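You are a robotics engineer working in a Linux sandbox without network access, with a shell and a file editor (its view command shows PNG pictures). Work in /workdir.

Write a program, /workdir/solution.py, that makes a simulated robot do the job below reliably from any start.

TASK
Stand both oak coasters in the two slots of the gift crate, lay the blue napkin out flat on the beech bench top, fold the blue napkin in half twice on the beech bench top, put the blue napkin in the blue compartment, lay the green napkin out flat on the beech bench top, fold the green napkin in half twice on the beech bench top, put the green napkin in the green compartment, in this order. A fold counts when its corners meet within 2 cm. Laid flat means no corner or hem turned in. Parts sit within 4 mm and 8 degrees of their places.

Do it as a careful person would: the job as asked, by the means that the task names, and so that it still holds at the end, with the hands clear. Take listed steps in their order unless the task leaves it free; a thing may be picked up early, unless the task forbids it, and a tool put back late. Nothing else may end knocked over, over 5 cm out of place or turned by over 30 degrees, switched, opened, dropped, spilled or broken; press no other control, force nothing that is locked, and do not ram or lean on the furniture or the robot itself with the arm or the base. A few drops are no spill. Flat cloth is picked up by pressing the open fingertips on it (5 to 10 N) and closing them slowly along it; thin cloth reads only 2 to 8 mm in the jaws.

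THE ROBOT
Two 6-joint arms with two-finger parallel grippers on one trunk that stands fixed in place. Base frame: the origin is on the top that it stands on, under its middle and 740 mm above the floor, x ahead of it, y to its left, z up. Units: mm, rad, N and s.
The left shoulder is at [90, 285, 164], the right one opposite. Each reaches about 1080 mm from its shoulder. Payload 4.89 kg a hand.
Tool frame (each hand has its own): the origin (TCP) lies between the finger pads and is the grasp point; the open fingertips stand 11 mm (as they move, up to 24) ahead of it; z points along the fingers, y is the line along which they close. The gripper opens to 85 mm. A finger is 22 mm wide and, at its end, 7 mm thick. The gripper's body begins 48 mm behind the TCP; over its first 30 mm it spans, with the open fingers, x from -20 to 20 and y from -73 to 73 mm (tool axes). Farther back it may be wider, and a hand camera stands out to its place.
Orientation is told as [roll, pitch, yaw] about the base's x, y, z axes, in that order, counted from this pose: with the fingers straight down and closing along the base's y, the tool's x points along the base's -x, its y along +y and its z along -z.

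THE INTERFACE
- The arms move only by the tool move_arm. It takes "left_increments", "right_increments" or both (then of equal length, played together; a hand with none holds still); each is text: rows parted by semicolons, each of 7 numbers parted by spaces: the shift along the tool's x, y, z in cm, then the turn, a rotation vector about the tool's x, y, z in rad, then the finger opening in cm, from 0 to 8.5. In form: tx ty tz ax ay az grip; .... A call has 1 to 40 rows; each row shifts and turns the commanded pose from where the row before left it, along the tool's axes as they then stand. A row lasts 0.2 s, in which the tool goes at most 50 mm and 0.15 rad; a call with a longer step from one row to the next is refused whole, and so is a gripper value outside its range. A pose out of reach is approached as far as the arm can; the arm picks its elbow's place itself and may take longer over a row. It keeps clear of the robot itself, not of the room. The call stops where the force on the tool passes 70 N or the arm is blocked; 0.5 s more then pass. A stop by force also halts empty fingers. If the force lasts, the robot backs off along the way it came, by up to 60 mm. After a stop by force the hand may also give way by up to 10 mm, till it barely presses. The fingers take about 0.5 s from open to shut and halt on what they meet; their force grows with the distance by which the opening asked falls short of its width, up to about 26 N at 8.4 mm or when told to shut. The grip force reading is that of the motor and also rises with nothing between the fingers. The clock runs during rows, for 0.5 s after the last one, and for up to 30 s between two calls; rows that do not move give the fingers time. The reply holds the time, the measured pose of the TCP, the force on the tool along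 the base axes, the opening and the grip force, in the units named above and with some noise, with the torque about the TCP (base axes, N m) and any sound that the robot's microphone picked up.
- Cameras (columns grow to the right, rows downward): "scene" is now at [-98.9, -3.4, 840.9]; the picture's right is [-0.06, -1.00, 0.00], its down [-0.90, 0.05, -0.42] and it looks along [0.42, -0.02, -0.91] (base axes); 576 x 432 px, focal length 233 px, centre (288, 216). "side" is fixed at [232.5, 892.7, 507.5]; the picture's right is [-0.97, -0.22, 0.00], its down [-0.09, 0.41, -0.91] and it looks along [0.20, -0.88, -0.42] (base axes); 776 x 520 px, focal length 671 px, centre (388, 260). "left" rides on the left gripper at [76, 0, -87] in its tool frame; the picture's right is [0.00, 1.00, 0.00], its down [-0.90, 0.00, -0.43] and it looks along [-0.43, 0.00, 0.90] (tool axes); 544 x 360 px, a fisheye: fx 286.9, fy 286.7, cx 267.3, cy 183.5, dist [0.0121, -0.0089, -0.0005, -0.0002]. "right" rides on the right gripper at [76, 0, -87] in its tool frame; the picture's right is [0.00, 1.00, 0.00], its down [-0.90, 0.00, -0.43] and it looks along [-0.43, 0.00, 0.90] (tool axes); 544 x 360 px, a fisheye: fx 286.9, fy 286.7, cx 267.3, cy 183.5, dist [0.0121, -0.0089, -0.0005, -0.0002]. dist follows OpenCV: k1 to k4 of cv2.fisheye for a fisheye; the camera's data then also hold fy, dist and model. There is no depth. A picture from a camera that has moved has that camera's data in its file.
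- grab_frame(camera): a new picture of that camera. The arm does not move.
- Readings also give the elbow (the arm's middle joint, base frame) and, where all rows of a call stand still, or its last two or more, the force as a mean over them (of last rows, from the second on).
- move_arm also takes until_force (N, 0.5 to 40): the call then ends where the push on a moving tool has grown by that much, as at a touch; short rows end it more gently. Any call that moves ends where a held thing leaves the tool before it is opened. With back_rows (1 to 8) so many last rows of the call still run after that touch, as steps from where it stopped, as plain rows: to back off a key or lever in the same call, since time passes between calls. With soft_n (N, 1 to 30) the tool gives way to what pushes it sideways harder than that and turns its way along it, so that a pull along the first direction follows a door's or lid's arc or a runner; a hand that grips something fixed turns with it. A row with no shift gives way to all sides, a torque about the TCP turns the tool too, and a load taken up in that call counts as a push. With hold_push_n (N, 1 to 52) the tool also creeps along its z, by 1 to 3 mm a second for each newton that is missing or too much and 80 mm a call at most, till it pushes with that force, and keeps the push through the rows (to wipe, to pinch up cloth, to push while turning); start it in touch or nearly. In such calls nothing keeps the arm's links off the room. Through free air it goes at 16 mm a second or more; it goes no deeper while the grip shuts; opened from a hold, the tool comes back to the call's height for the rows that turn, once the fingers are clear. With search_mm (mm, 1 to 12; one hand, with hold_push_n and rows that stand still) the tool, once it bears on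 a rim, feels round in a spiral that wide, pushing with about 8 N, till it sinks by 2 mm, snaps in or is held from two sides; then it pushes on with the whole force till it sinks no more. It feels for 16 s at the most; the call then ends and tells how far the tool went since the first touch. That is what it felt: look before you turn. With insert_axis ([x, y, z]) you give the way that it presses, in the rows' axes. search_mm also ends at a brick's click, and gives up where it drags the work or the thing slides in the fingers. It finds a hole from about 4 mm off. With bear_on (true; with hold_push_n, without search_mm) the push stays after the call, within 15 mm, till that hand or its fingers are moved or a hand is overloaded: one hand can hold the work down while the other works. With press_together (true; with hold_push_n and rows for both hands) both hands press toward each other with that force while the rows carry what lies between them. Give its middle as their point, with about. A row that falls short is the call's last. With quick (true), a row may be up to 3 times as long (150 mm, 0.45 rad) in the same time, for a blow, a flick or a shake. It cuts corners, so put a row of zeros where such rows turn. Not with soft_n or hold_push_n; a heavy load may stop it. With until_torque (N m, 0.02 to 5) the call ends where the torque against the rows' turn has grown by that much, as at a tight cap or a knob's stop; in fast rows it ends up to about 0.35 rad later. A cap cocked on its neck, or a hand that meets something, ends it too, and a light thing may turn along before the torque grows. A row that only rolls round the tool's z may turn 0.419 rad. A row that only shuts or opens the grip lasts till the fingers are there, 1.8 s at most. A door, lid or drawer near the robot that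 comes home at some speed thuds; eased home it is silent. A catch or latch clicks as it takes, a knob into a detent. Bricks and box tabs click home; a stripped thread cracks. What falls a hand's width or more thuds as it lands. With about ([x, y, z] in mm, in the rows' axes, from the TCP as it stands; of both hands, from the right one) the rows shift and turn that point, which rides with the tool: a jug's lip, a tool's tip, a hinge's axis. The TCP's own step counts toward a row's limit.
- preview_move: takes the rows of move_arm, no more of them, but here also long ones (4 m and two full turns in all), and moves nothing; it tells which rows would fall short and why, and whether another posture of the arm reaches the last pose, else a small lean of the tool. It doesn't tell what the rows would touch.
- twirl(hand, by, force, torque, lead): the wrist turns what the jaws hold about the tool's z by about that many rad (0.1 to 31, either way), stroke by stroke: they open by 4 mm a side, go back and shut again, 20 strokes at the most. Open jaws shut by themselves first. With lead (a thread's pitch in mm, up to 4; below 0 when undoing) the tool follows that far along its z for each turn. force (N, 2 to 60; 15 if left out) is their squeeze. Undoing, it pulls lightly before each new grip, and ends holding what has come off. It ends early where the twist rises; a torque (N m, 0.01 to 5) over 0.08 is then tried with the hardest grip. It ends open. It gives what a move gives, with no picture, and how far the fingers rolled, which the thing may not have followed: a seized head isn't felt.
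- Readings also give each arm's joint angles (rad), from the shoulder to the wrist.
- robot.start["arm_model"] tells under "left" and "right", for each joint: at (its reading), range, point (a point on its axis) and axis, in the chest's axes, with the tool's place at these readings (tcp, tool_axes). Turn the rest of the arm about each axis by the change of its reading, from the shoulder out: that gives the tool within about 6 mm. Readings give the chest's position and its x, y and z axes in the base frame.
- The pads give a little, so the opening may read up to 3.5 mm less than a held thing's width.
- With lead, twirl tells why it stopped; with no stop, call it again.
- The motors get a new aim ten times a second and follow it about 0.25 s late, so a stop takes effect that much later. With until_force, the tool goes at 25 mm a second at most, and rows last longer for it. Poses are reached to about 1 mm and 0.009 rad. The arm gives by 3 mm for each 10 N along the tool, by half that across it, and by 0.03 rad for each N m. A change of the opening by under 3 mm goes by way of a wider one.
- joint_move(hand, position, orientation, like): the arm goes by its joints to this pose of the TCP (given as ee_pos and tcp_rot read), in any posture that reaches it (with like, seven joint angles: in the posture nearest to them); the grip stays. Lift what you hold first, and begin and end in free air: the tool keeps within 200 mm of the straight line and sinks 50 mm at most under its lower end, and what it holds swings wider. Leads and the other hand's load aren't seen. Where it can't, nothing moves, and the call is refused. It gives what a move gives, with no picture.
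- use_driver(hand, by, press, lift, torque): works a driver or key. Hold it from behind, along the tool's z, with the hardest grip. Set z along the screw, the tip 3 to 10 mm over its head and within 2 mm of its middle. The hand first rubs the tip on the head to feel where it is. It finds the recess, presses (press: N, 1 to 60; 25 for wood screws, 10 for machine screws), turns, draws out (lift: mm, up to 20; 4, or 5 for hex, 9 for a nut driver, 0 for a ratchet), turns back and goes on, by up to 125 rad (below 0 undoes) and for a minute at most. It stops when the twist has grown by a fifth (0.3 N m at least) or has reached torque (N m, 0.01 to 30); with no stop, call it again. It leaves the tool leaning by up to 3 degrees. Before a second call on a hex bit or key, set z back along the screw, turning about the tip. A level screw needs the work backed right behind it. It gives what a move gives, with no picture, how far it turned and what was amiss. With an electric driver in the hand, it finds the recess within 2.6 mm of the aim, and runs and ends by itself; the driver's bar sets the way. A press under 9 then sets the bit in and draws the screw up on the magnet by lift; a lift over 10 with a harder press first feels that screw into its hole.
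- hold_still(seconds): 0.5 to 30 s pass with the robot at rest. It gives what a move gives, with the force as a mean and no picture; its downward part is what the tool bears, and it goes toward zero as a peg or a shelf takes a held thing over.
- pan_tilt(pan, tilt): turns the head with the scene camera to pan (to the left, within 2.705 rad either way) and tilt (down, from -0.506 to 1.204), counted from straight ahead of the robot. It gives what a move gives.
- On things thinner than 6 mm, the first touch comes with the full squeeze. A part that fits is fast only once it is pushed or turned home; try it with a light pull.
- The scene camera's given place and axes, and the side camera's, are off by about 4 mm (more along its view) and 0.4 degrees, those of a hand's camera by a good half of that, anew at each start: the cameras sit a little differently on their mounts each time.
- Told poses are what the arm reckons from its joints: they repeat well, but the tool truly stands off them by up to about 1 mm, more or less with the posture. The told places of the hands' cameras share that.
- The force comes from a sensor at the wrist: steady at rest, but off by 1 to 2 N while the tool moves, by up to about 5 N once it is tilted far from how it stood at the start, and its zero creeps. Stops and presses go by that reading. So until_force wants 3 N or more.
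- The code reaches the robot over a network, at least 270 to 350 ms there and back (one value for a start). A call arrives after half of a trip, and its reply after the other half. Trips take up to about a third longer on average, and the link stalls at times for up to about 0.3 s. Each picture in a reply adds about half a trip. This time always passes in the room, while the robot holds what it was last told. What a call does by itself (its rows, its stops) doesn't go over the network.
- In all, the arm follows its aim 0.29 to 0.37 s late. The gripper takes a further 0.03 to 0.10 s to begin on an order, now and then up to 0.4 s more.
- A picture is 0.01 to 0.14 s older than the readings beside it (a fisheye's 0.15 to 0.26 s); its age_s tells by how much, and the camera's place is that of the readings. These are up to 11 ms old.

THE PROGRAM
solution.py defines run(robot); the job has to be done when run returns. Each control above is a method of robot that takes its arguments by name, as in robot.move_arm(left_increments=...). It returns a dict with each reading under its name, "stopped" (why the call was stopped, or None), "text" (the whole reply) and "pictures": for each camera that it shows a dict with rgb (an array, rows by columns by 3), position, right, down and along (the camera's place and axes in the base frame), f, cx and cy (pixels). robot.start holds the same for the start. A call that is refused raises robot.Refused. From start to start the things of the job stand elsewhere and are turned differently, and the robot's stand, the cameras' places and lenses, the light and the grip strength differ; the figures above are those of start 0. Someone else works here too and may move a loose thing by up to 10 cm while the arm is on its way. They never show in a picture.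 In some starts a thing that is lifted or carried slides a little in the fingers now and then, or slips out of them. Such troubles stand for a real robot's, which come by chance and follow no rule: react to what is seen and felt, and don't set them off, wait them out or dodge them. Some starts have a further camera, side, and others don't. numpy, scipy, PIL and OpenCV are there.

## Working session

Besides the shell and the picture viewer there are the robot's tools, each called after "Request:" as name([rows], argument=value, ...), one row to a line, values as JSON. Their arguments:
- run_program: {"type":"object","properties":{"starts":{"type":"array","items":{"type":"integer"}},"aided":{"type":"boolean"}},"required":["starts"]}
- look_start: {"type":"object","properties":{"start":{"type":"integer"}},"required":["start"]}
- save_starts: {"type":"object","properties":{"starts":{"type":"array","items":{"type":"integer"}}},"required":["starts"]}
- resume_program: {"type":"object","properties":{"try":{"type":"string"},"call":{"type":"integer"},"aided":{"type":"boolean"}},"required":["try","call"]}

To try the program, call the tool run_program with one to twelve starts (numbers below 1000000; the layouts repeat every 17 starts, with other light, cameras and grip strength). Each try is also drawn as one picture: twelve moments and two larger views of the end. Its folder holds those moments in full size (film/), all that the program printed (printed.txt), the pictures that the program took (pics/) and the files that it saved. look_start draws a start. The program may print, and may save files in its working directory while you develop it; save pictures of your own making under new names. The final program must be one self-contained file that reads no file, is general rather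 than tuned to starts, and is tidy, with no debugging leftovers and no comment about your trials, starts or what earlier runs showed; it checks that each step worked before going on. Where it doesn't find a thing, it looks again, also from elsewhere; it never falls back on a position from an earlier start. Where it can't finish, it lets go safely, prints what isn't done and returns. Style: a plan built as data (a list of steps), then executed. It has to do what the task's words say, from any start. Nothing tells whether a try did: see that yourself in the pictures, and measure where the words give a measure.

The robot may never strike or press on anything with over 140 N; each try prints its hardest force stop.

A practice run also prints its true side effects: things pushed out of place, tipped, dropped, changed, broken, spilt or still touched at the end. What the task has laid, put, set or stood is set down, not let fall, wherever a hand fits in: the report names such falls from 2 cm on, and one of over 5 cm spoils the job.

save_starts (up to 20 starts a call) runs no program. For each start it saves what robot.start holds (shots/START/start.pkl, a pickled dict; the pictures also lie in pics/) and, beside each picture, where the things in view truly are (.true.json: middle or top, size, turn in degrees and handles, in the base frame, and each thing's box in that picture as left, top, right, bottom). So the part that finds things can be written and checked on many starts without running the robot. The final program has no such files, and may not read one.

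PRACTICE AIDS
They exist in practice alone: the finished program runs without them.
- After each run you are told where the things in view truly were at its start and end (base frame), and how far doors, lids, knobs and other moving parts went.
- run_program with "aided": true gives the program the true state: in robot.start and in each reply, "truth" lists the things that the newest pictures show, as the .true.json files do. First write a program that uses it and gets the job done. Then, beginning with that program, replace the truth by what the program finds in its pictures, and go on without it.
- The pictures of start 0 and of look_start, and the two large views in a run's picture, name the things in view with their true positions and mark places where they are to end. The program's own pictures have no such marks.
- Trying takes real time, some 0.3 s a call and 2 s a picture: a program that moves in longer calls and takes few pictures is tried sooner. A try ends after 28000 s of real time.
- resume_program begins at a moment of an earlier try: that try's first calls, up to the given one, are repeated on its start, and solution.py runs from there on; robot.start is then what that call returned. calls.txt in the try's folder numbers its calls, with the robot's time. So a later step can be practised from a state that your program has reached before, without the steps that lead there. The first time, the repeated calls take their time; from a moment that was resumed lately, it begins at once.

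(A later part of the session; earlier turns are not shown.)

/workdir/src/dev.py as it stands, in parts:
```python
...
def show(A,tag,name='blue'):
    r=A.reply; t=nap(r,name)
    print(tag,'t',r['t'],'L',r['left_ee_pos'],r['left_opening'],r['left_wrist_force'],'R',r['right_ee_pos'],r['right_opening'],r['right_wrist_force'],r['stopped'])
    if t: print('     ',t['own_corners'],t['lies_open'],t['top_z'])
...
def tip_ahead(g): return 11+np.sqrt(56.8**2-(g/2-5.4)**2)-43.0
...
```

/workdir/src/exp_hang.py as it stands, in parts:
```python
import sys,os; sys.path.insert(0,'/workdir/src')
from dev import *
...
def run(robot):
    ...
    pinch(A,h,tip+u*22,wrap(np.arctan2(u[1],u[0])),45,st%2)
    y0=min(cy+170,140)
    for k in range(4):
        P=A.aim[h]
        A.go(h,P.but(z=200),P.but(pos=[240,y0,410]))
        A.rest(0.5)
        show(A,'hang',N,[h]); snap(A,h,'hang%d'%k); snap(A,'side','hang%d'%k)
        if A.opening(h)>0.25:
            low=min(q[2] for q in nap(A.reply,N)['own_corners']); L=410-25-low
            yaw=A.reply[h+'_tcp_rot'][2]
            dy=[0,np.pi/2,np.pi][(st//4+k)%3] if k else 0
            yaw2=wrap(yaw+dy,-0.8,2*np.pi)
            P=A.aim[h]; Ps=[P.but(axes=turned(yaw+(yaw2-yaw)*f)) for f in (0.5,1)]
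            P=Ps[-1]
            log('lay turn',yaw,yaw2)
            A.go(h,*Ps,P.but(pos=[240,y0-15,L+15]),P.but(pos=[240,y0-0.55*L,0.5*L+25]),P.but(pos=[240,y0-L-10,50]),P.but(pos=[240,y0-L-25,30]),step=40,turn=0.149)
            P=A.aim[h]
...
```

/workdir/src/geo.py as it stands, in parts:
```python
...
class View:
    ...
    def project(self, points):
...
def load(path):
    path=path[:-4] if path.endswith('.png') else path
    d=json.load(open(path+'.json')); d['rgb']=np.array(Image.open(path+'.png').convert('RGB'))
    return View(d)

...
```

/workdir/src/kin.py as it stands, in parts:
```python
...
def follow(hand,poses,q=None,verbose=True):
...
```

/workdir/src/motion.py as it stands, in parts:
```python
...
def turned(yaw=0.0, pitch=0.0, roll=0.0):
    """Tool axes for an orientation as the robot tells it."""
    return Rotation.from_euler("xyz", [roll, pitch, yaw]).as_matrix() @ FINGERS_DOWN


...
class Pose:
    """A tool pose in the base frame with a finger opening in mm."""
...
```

View /workdir/view/a.png

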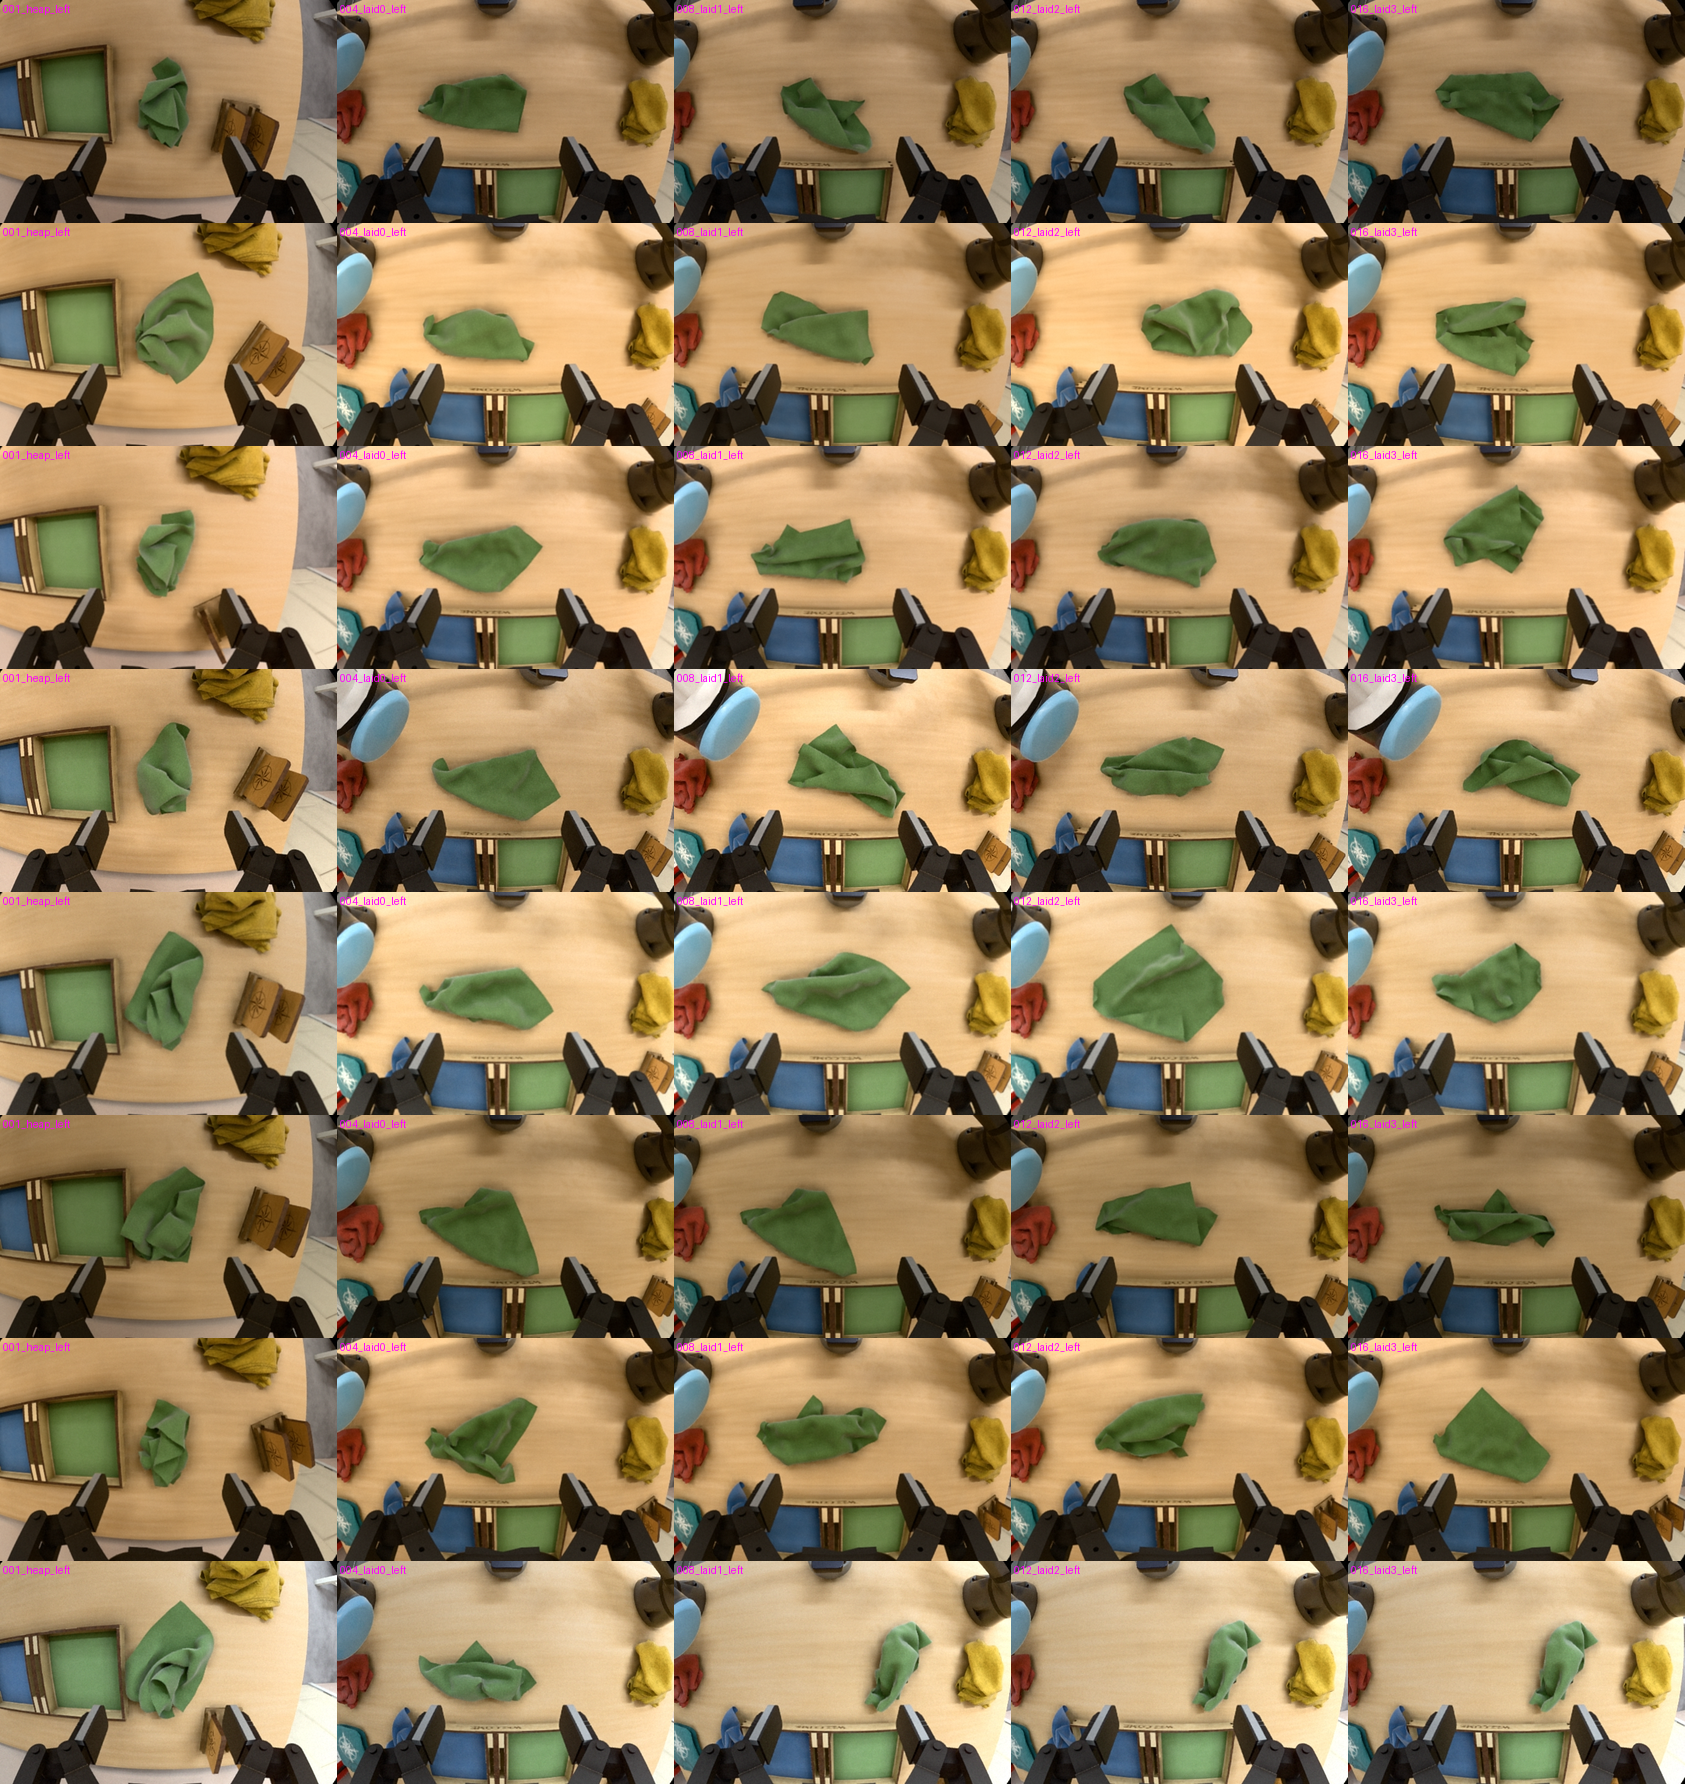

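```bash
cd /workdir; cat > /tmp/a.py <<'E'
import sys,glob; sys.path.insert(0,'/workdir/src')
from geo import *
tiles=[]
for s in range(8):
  for k in range(4):
    fl=glob.glob(f'runs/005_start{s}/snaps/*hang{k}_left.png')[0]; fs=glob.glob(f'runs/005_start{s}/snaps/*hang{k}_side.png')[0]
    d=json.load(open(fl[:-4]+'.json'))
    if d['reply']['left_opening']<0.3: continue
    t=[t for t in d['truth'] if t['name']=='green napkin'][0]; cs=np.array(t['own_corners'])
    if cs[:,2].min()>250: continue
    a=load(fl);b=load(fs)
    out=[]
    for v,(w,h),cen in ((a,(200,240),(267,150)),(b,(200,380),b.project(cs.mean(0)*[1,1,0]+[0,0,220]))):
        im=v.rgb.copy()
        for c,col in zip(cs[np.argsort(-cs[:,2])],[(255,255,255),(255,0,0),(255,0,255),(255,255,0)]):
            cv2.circle(im,tuple(np.int32(v.project(c))),4,col,1)
        im=np.array(Image.fromarray(im).crop((int(cen[0]-w/2),int(cen[1]-h/2),int(cen[0]+w/2),int(cen[1]+h/2))))
        out.append(im)
    im=np.vstack([out[0],cv2.resize(out[1],(200,380))[0:330]]); cv2.putText(im,f'{s}.{k}',(3,14),0,0.5,(255,0,0))
    tiles.append(im)
    p=np.array(d['reply']['left_ee_pos'])-[0,0,24]
    print(s,k,(cs[np.argsort(-cs[:,2])]-p).round().astype(int).tolist())
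while len(tiles)%9: tiles.append(tiles[0]*0)
Image.fromarray(np.vstack([np.hstack(tiles[i:i+9]) for i in range(0,len(tiles),9)])).save('view/a.png')
E
python3 /tmp/a.py; grep -A2 -B1 "variant 0" runs/005_start7/log.txt | cut -c1-200;  grep "closed" runs/005_start7/log.txt | cut -c1-200
```

```text
0 0 [[0, -4, -12], [67, 23, -122], [-24, 11, -200], [6, -36, -246]]
0 1 [[-6, 16, 22], [4, -8, -2], [-12, -46, -151], [24, -5, -179]]
0 3 [[-8, 6, -2], [-8, -17, -171], [-7, 38, -200], [-7, -26, -292]]
1 0 [[-22, 11, 15], [-14, -33, -198], [8, -24, -206], [72, 7, -294]]
1 1 [[17, 46, -41], [-11, 30, -120], [-20, -41, -236], [6, -64, -247]]
1 2 [[6, 5, -22], [19, 61, -171], [-2, -29, -172], [7, -73, -239]]
1 3 [[1, 21, -10], [-11, 1, -179], [-22, 58, -198], [27, -56, -278]]
2 0 [[0, -13, -18], [21, -64, -125], [-13, -36, -164], [41, 16, -260]]
2 1 [[0, 11, -8], [-22, 44, -175], [-12, 49, -183], [24, -29, -287]]
2 2 [[-2, 9, 0], [-9, 38, -161], [42, -4, -185], [-33, -15, -242]]
2 3 [[24, 40, -13], [-5, 5, -176], [25, 21, -191], [-41, -43, -230]]
3 0 [[-17, 6, -13], [-6, -40, -168], [30, -28, -186], [39, 23, -259]]
3 1 [[-8, 13, -1], [33, 70, -190], [-2, 31, -197], [-14, -59, -307]]
3 2 [[1, -6, -72], [55, 14, -91], [-26, -47, -208], [37, -65, -242]]
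3 3 [[0, 0, 3], [11, -16, -202], [-24, 41, -209], [16, -7, -328]]
4 0 [[-20, 0, -20], [21, -1, -204], [13, -9, -213], [46, 47, -303]]
4 1 [[3, 15, 17], [2, 6, -205], [2, 1, -209], [-19, -60, -309]]
4 2 [[1, 1, 7], [-82, 81, -186], [7, 32, -193], [10, -53, -318]]
4 3 [[-14, 10, -48], [13, -22, -170], [-34, 30, -173], [8, 7, -240]]
5 0 [[-20, 0, -10], [-20, -12, -198], [-2, -24, -216], [63, 47, -286]]
5 2 [[7, 5, -9], [-96, -23, -179], [6, 25, -185], [-3, 1, -281]]
5 3 [[4, 31, 12], [-64, 14, -33], [36, -100, -208], [-59, 36, -215]]
6 0 [[22, -19, -10], [68, -35, -129], [92, 46, -180], [-12, 11, -244]]
6 1 [[3, 16, -6], [-17, 44, -177], [75, -35, -197], [-18, -60, -290]]
6 2 [[-8, 19, -7], [74, -5, -177], [34, 44, -207], [-34, -26, -285]]
6 3 [[6, 17, -4], [4, 43, -140], [32, 13, -204], [-28, -44, -266]]
7 0 [[-31, -2, -5], [4, -8, -209], [-7, 3, -215], [34, -29, -301]]
7 1 [[-9, 8, 29], [-42, 4, -24], [-43, -9, -196], [39, -63, -241]]
         [[297, 162, 1], [336, 82, 1], [315, 109, 1], [188, 237, 7]] 0.25 62.0
[ 171] variant 0 tip [188. 237.] u -88.42610338711108
[ 175] touch t 72.5 L [188.7, 216.8, 38.2] o45.2 f[0.9, 0.8, -0.3]  
         [[297, 162, 1], [336, 82, 1], [315, 109, 1], [188, 237, 7]] 0.25 62.0
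[  44] closed mode 1 t 21.7 L [370.1, 274.8, 25.1] o1.6 f[1.0, 0.9, 3.4]  
[ 120] closed mode 1 t 45.2 L [283.5, 39.4, 25.8] o2.3 f[1.1, -1.0, 7.5]  
[ 177] closed mode 1 t 73.9 L [188.6, 216.8, 37.1] o39.3 f[0.2, 0.4, -0.2]  
[ 202] closed mode 1 t 89.9 L [188.7, 222.4, 41.0] o39.3 f[0.5, 0.2, 0.1]  
```

View /workdir/view/a.png

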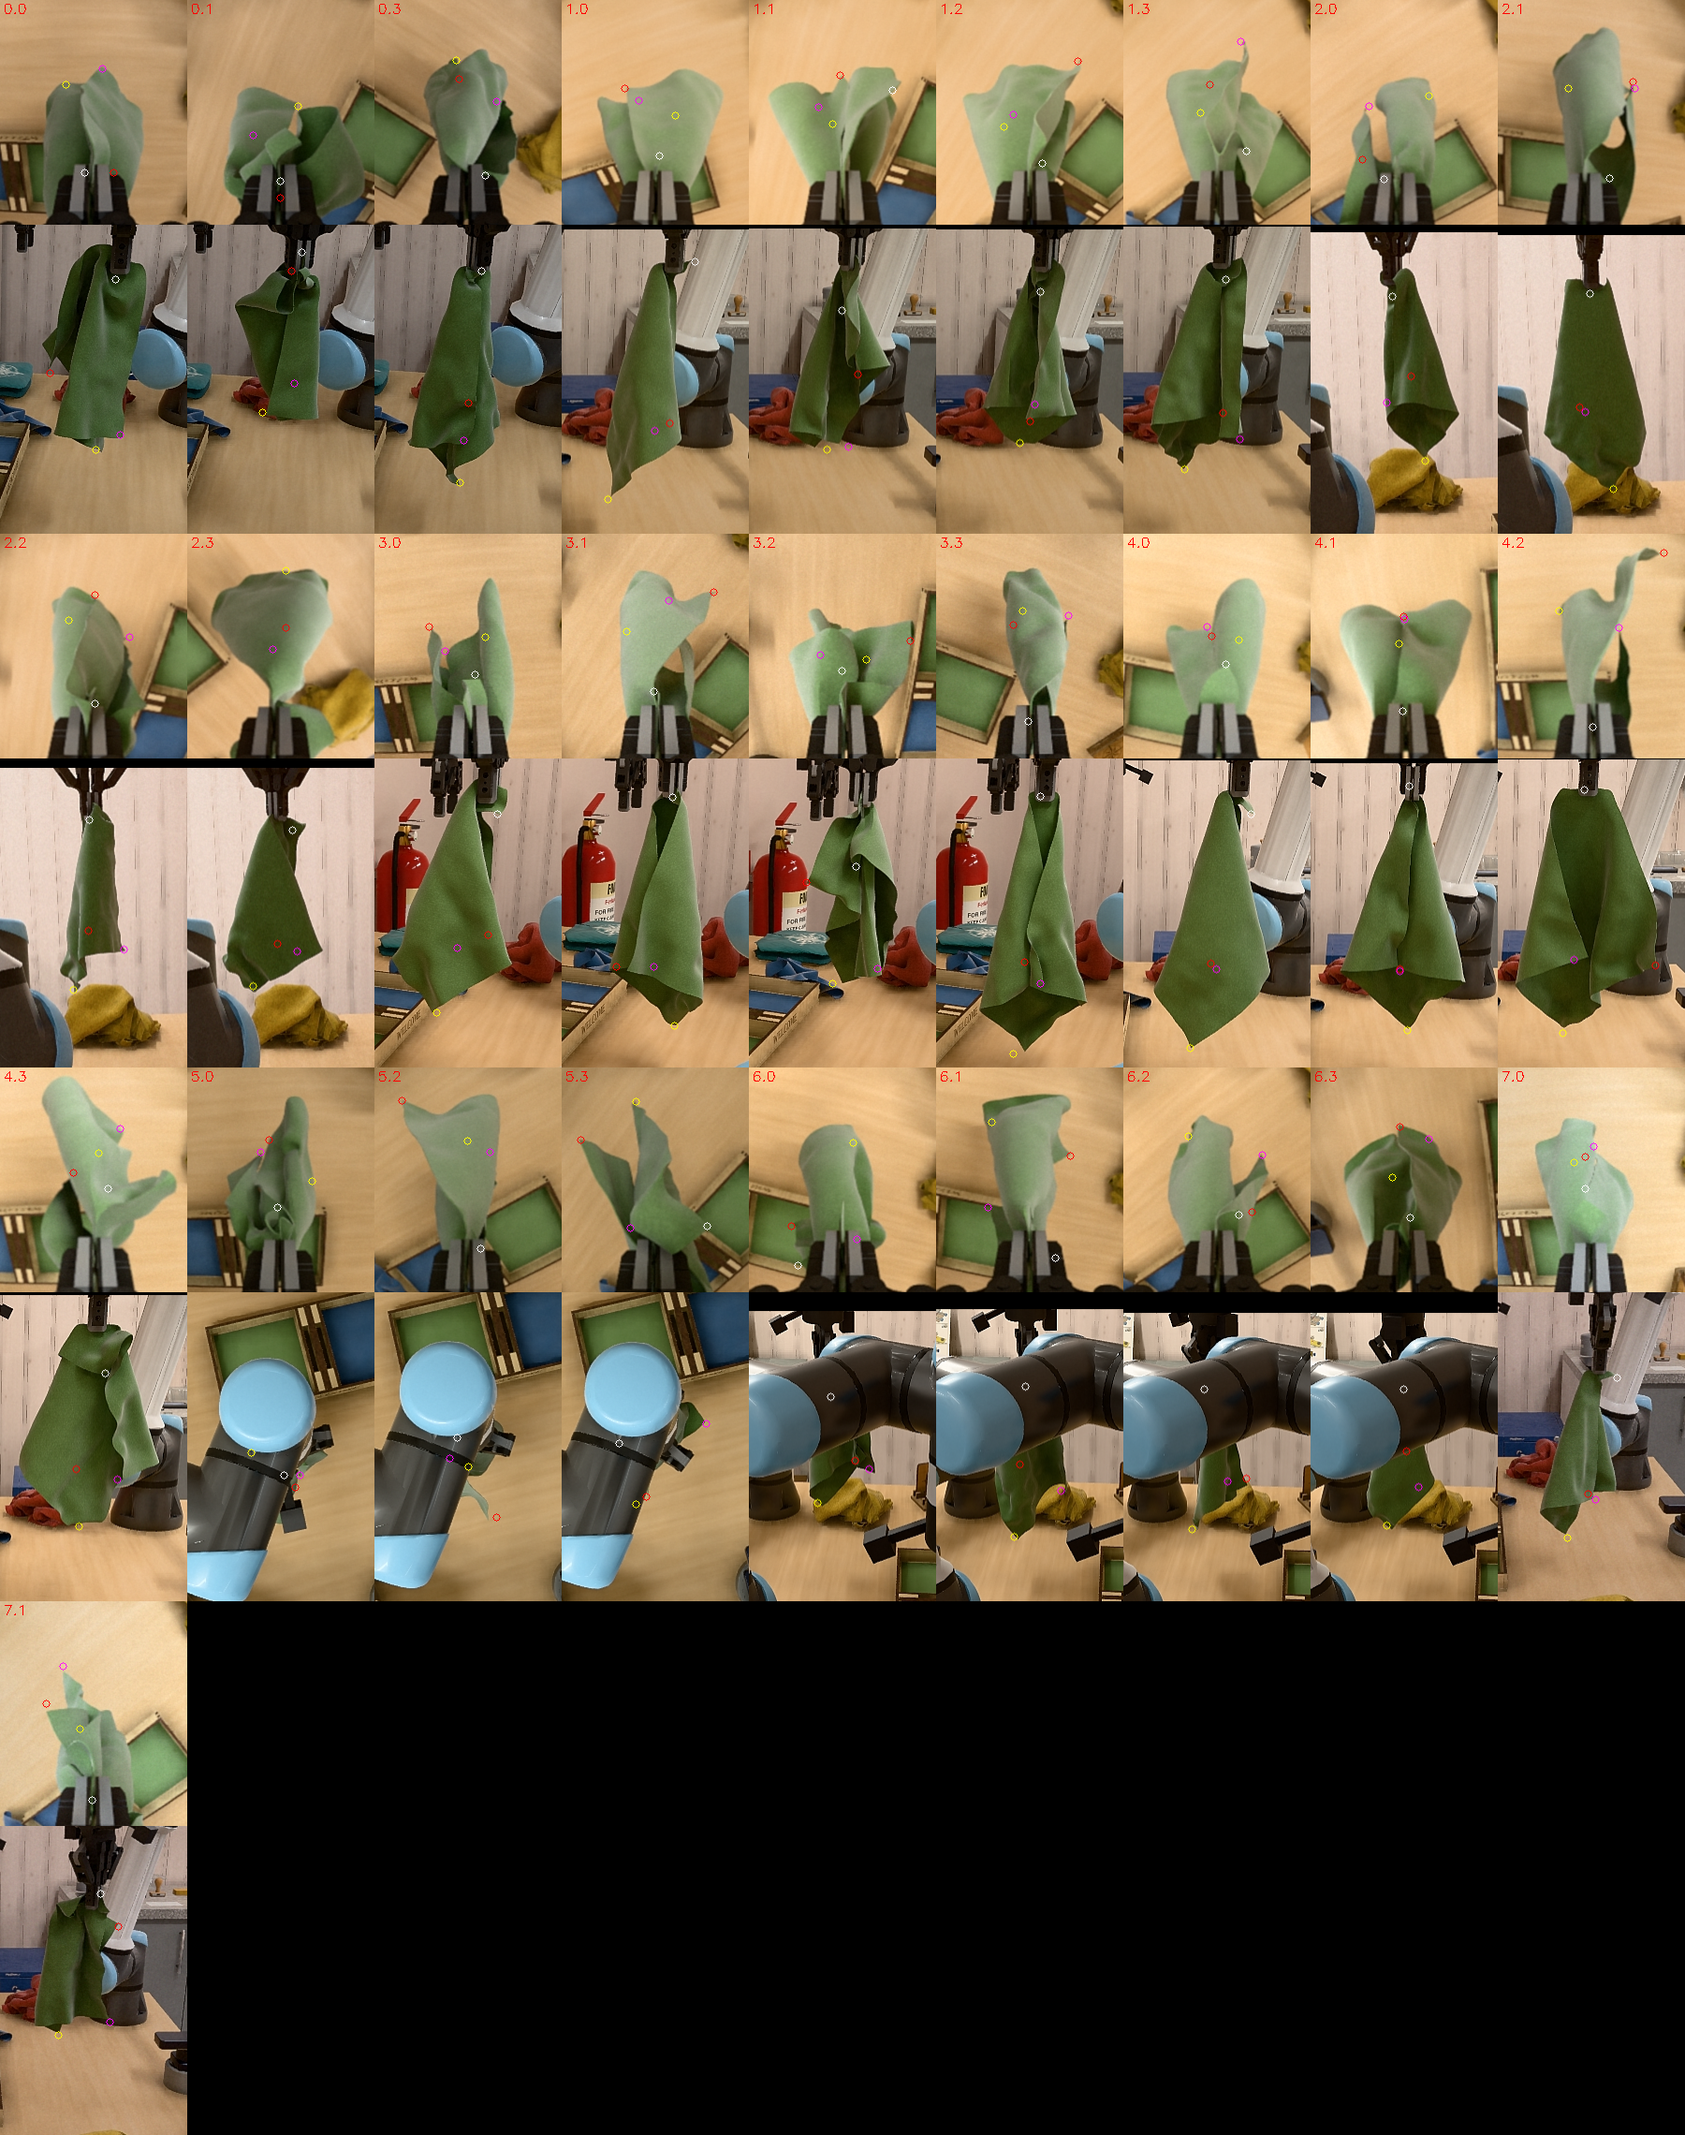

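```bash
cd /workdir
cat > /tmp/a.py <<'E'
import sys; sys.path.insert(0,'/workdir/src')
from kin import *
np.set_printoptions(suppress=True,linewidth=200)
H=np.array([340,-70,0.])
for yaw in (-0.9,-1.1):
  for pitch in (-1.15,-1.35):
    R=turned(yaw,pitch); u=np.array([np.cos(yaw),np.sin(yaw),0])
    print(yaw,pitch)
    follow('left',[Pose(H-200*u+[0,0,290],R,0),Pose(H-100*u+[0,0,250],R,0),Pose(H+40*u+[0,0,250],R,0)])
follow('right',[Pose(H+[0,0,530],turned(),0),Pose(H+[0,0,590],turned(),0)])
E
python3 /tmp/a.py
```

```text
-0.9 -1.15
left [216.  87. 290.] q [0.48, -0.84, 2.8, 3.07, 1.19, -0.18] err 0.000 marg 0.06 jump 0.25 elbow [-225.  559.  447.] w1 [ 97. 393. 299.] w2 [ 39. 280. 299.]
left [278.   8. 250.] q [0.68, -0.1, 2.66, 3.71, 1.37, -0.09] err 0.000 marg 0.06 jump 0.06 elbow [ 23. 441. 587.] w1 [189. 306. 258.] w2 [108. 208. 258.]
left [ 365. -101.  250.] q [0.77, 0.23, 2.3, 3.67, 1.45, -0.05] err 0.000 marg 0.22 jump 0.02 elbow [124. 349. 578.] w1 [286. 192. 258.] w2 [198. 100. 258.]
-0.9 -1.35
left [216.  87. 290.] q [0.39, -0.65, 2.93, 3.6, 1.07, -0.12] err 0.000 marg -0.07 jump 0.49 elbow [-182.  511.  502.] w1 [ 94. 399. 246.] w2 [ 46. 281. 246.]
left [278.   8. 250.] q [0.67, 0.16, 2.71, 4.21, 1.34, -0.05] err 0.000 marg -0.06 jump 0.09 elbow [110. 372. 583.] w1 [192. 307. 206.] w2 [113. 207. 206.]
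left [ 365. -101.  250.] q [0.76, 0.38, 2.32, 4.04, 1.44, -0.03] err 0.000 marg 0.17 jump 0.02 elbow [168. 307. 559.] w1 [290. 191. 206.] w2 [202.  99. 205.]
-1.1 -1.15
left [249. 108. 290.] q [-0.26, -1.36, 2.69, 1.77, 0.47, -1.09] err 0.000 marg 0.17 jump 0.08 elbow [-339.  306.  255.] w1 [ 29. 404. 347.] w2 [ 61. 282. 347.]
left [295.  19. 250.] q [0.41, -0.17, 2.7, 3.57, 0.95, -0.33] err 0.000 marg 0.07 jump 0.26 elbow [ -9. 442. 583.] w1 [199. 353. 262.] w2 [148. 236. 262.]
left [ 358. -106.  250.] q [0.67, 0.21, 2.32, 3.64, 1.18, -0.18] err 0.000 marg 0.18 jump 0.03 elbow [126. 359. 579.] w1 [303. 218. 259.] w2 [223. 119. 259.]
-1.1 -1.35
left [249. 108. 290.] q [-0.52, -1.41, 2.49, 0.47, 0.15, -2.19] err 0.193 marg 0.25 jump 0.45 elbow [-300.  205.  231.] w1 [ -2. 377. 418.] w2 [ 62. 266. 418.]
left [295.  19. 250.] q [-1.54, -1.81, 2.35, -0.78, 1.08, -3.02] err 0.000 marg -0.15 jump 0.41 elbow [53.  7. 64.] w1 [ 60. 209. 400.] w2 [187. 205. 400.]
left [ 358. -106.  250.] q [-1.74, -1.94, 2.02, -1.26, 1.28, -3.07] err 0.000 marg -0.28 jump 0.03 elbow [135.  31.   9.] w1 [130.  60. 400.] w2 [255.  82. 400.]
right [340. -70. 530.] q [0.59, -0.04, 1.13, 1.08, 1.57, 0.59] err 0.000 marg 1.09 jump 0.04 elbow [  41. -425.  589.] w1 [ 328. -231.  772.] w2 [ 257. -126.  772.]
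right [340. -70. 590.] q [0.59, 0.05, 0.85, 0.9, 1.57, 0.59] err 0.000 marg 0.82 jump 0.02 elbow [  73. -403.  589.] w1 [ 328. -231.  832.] w2 [ 257. -126.  832.]
```

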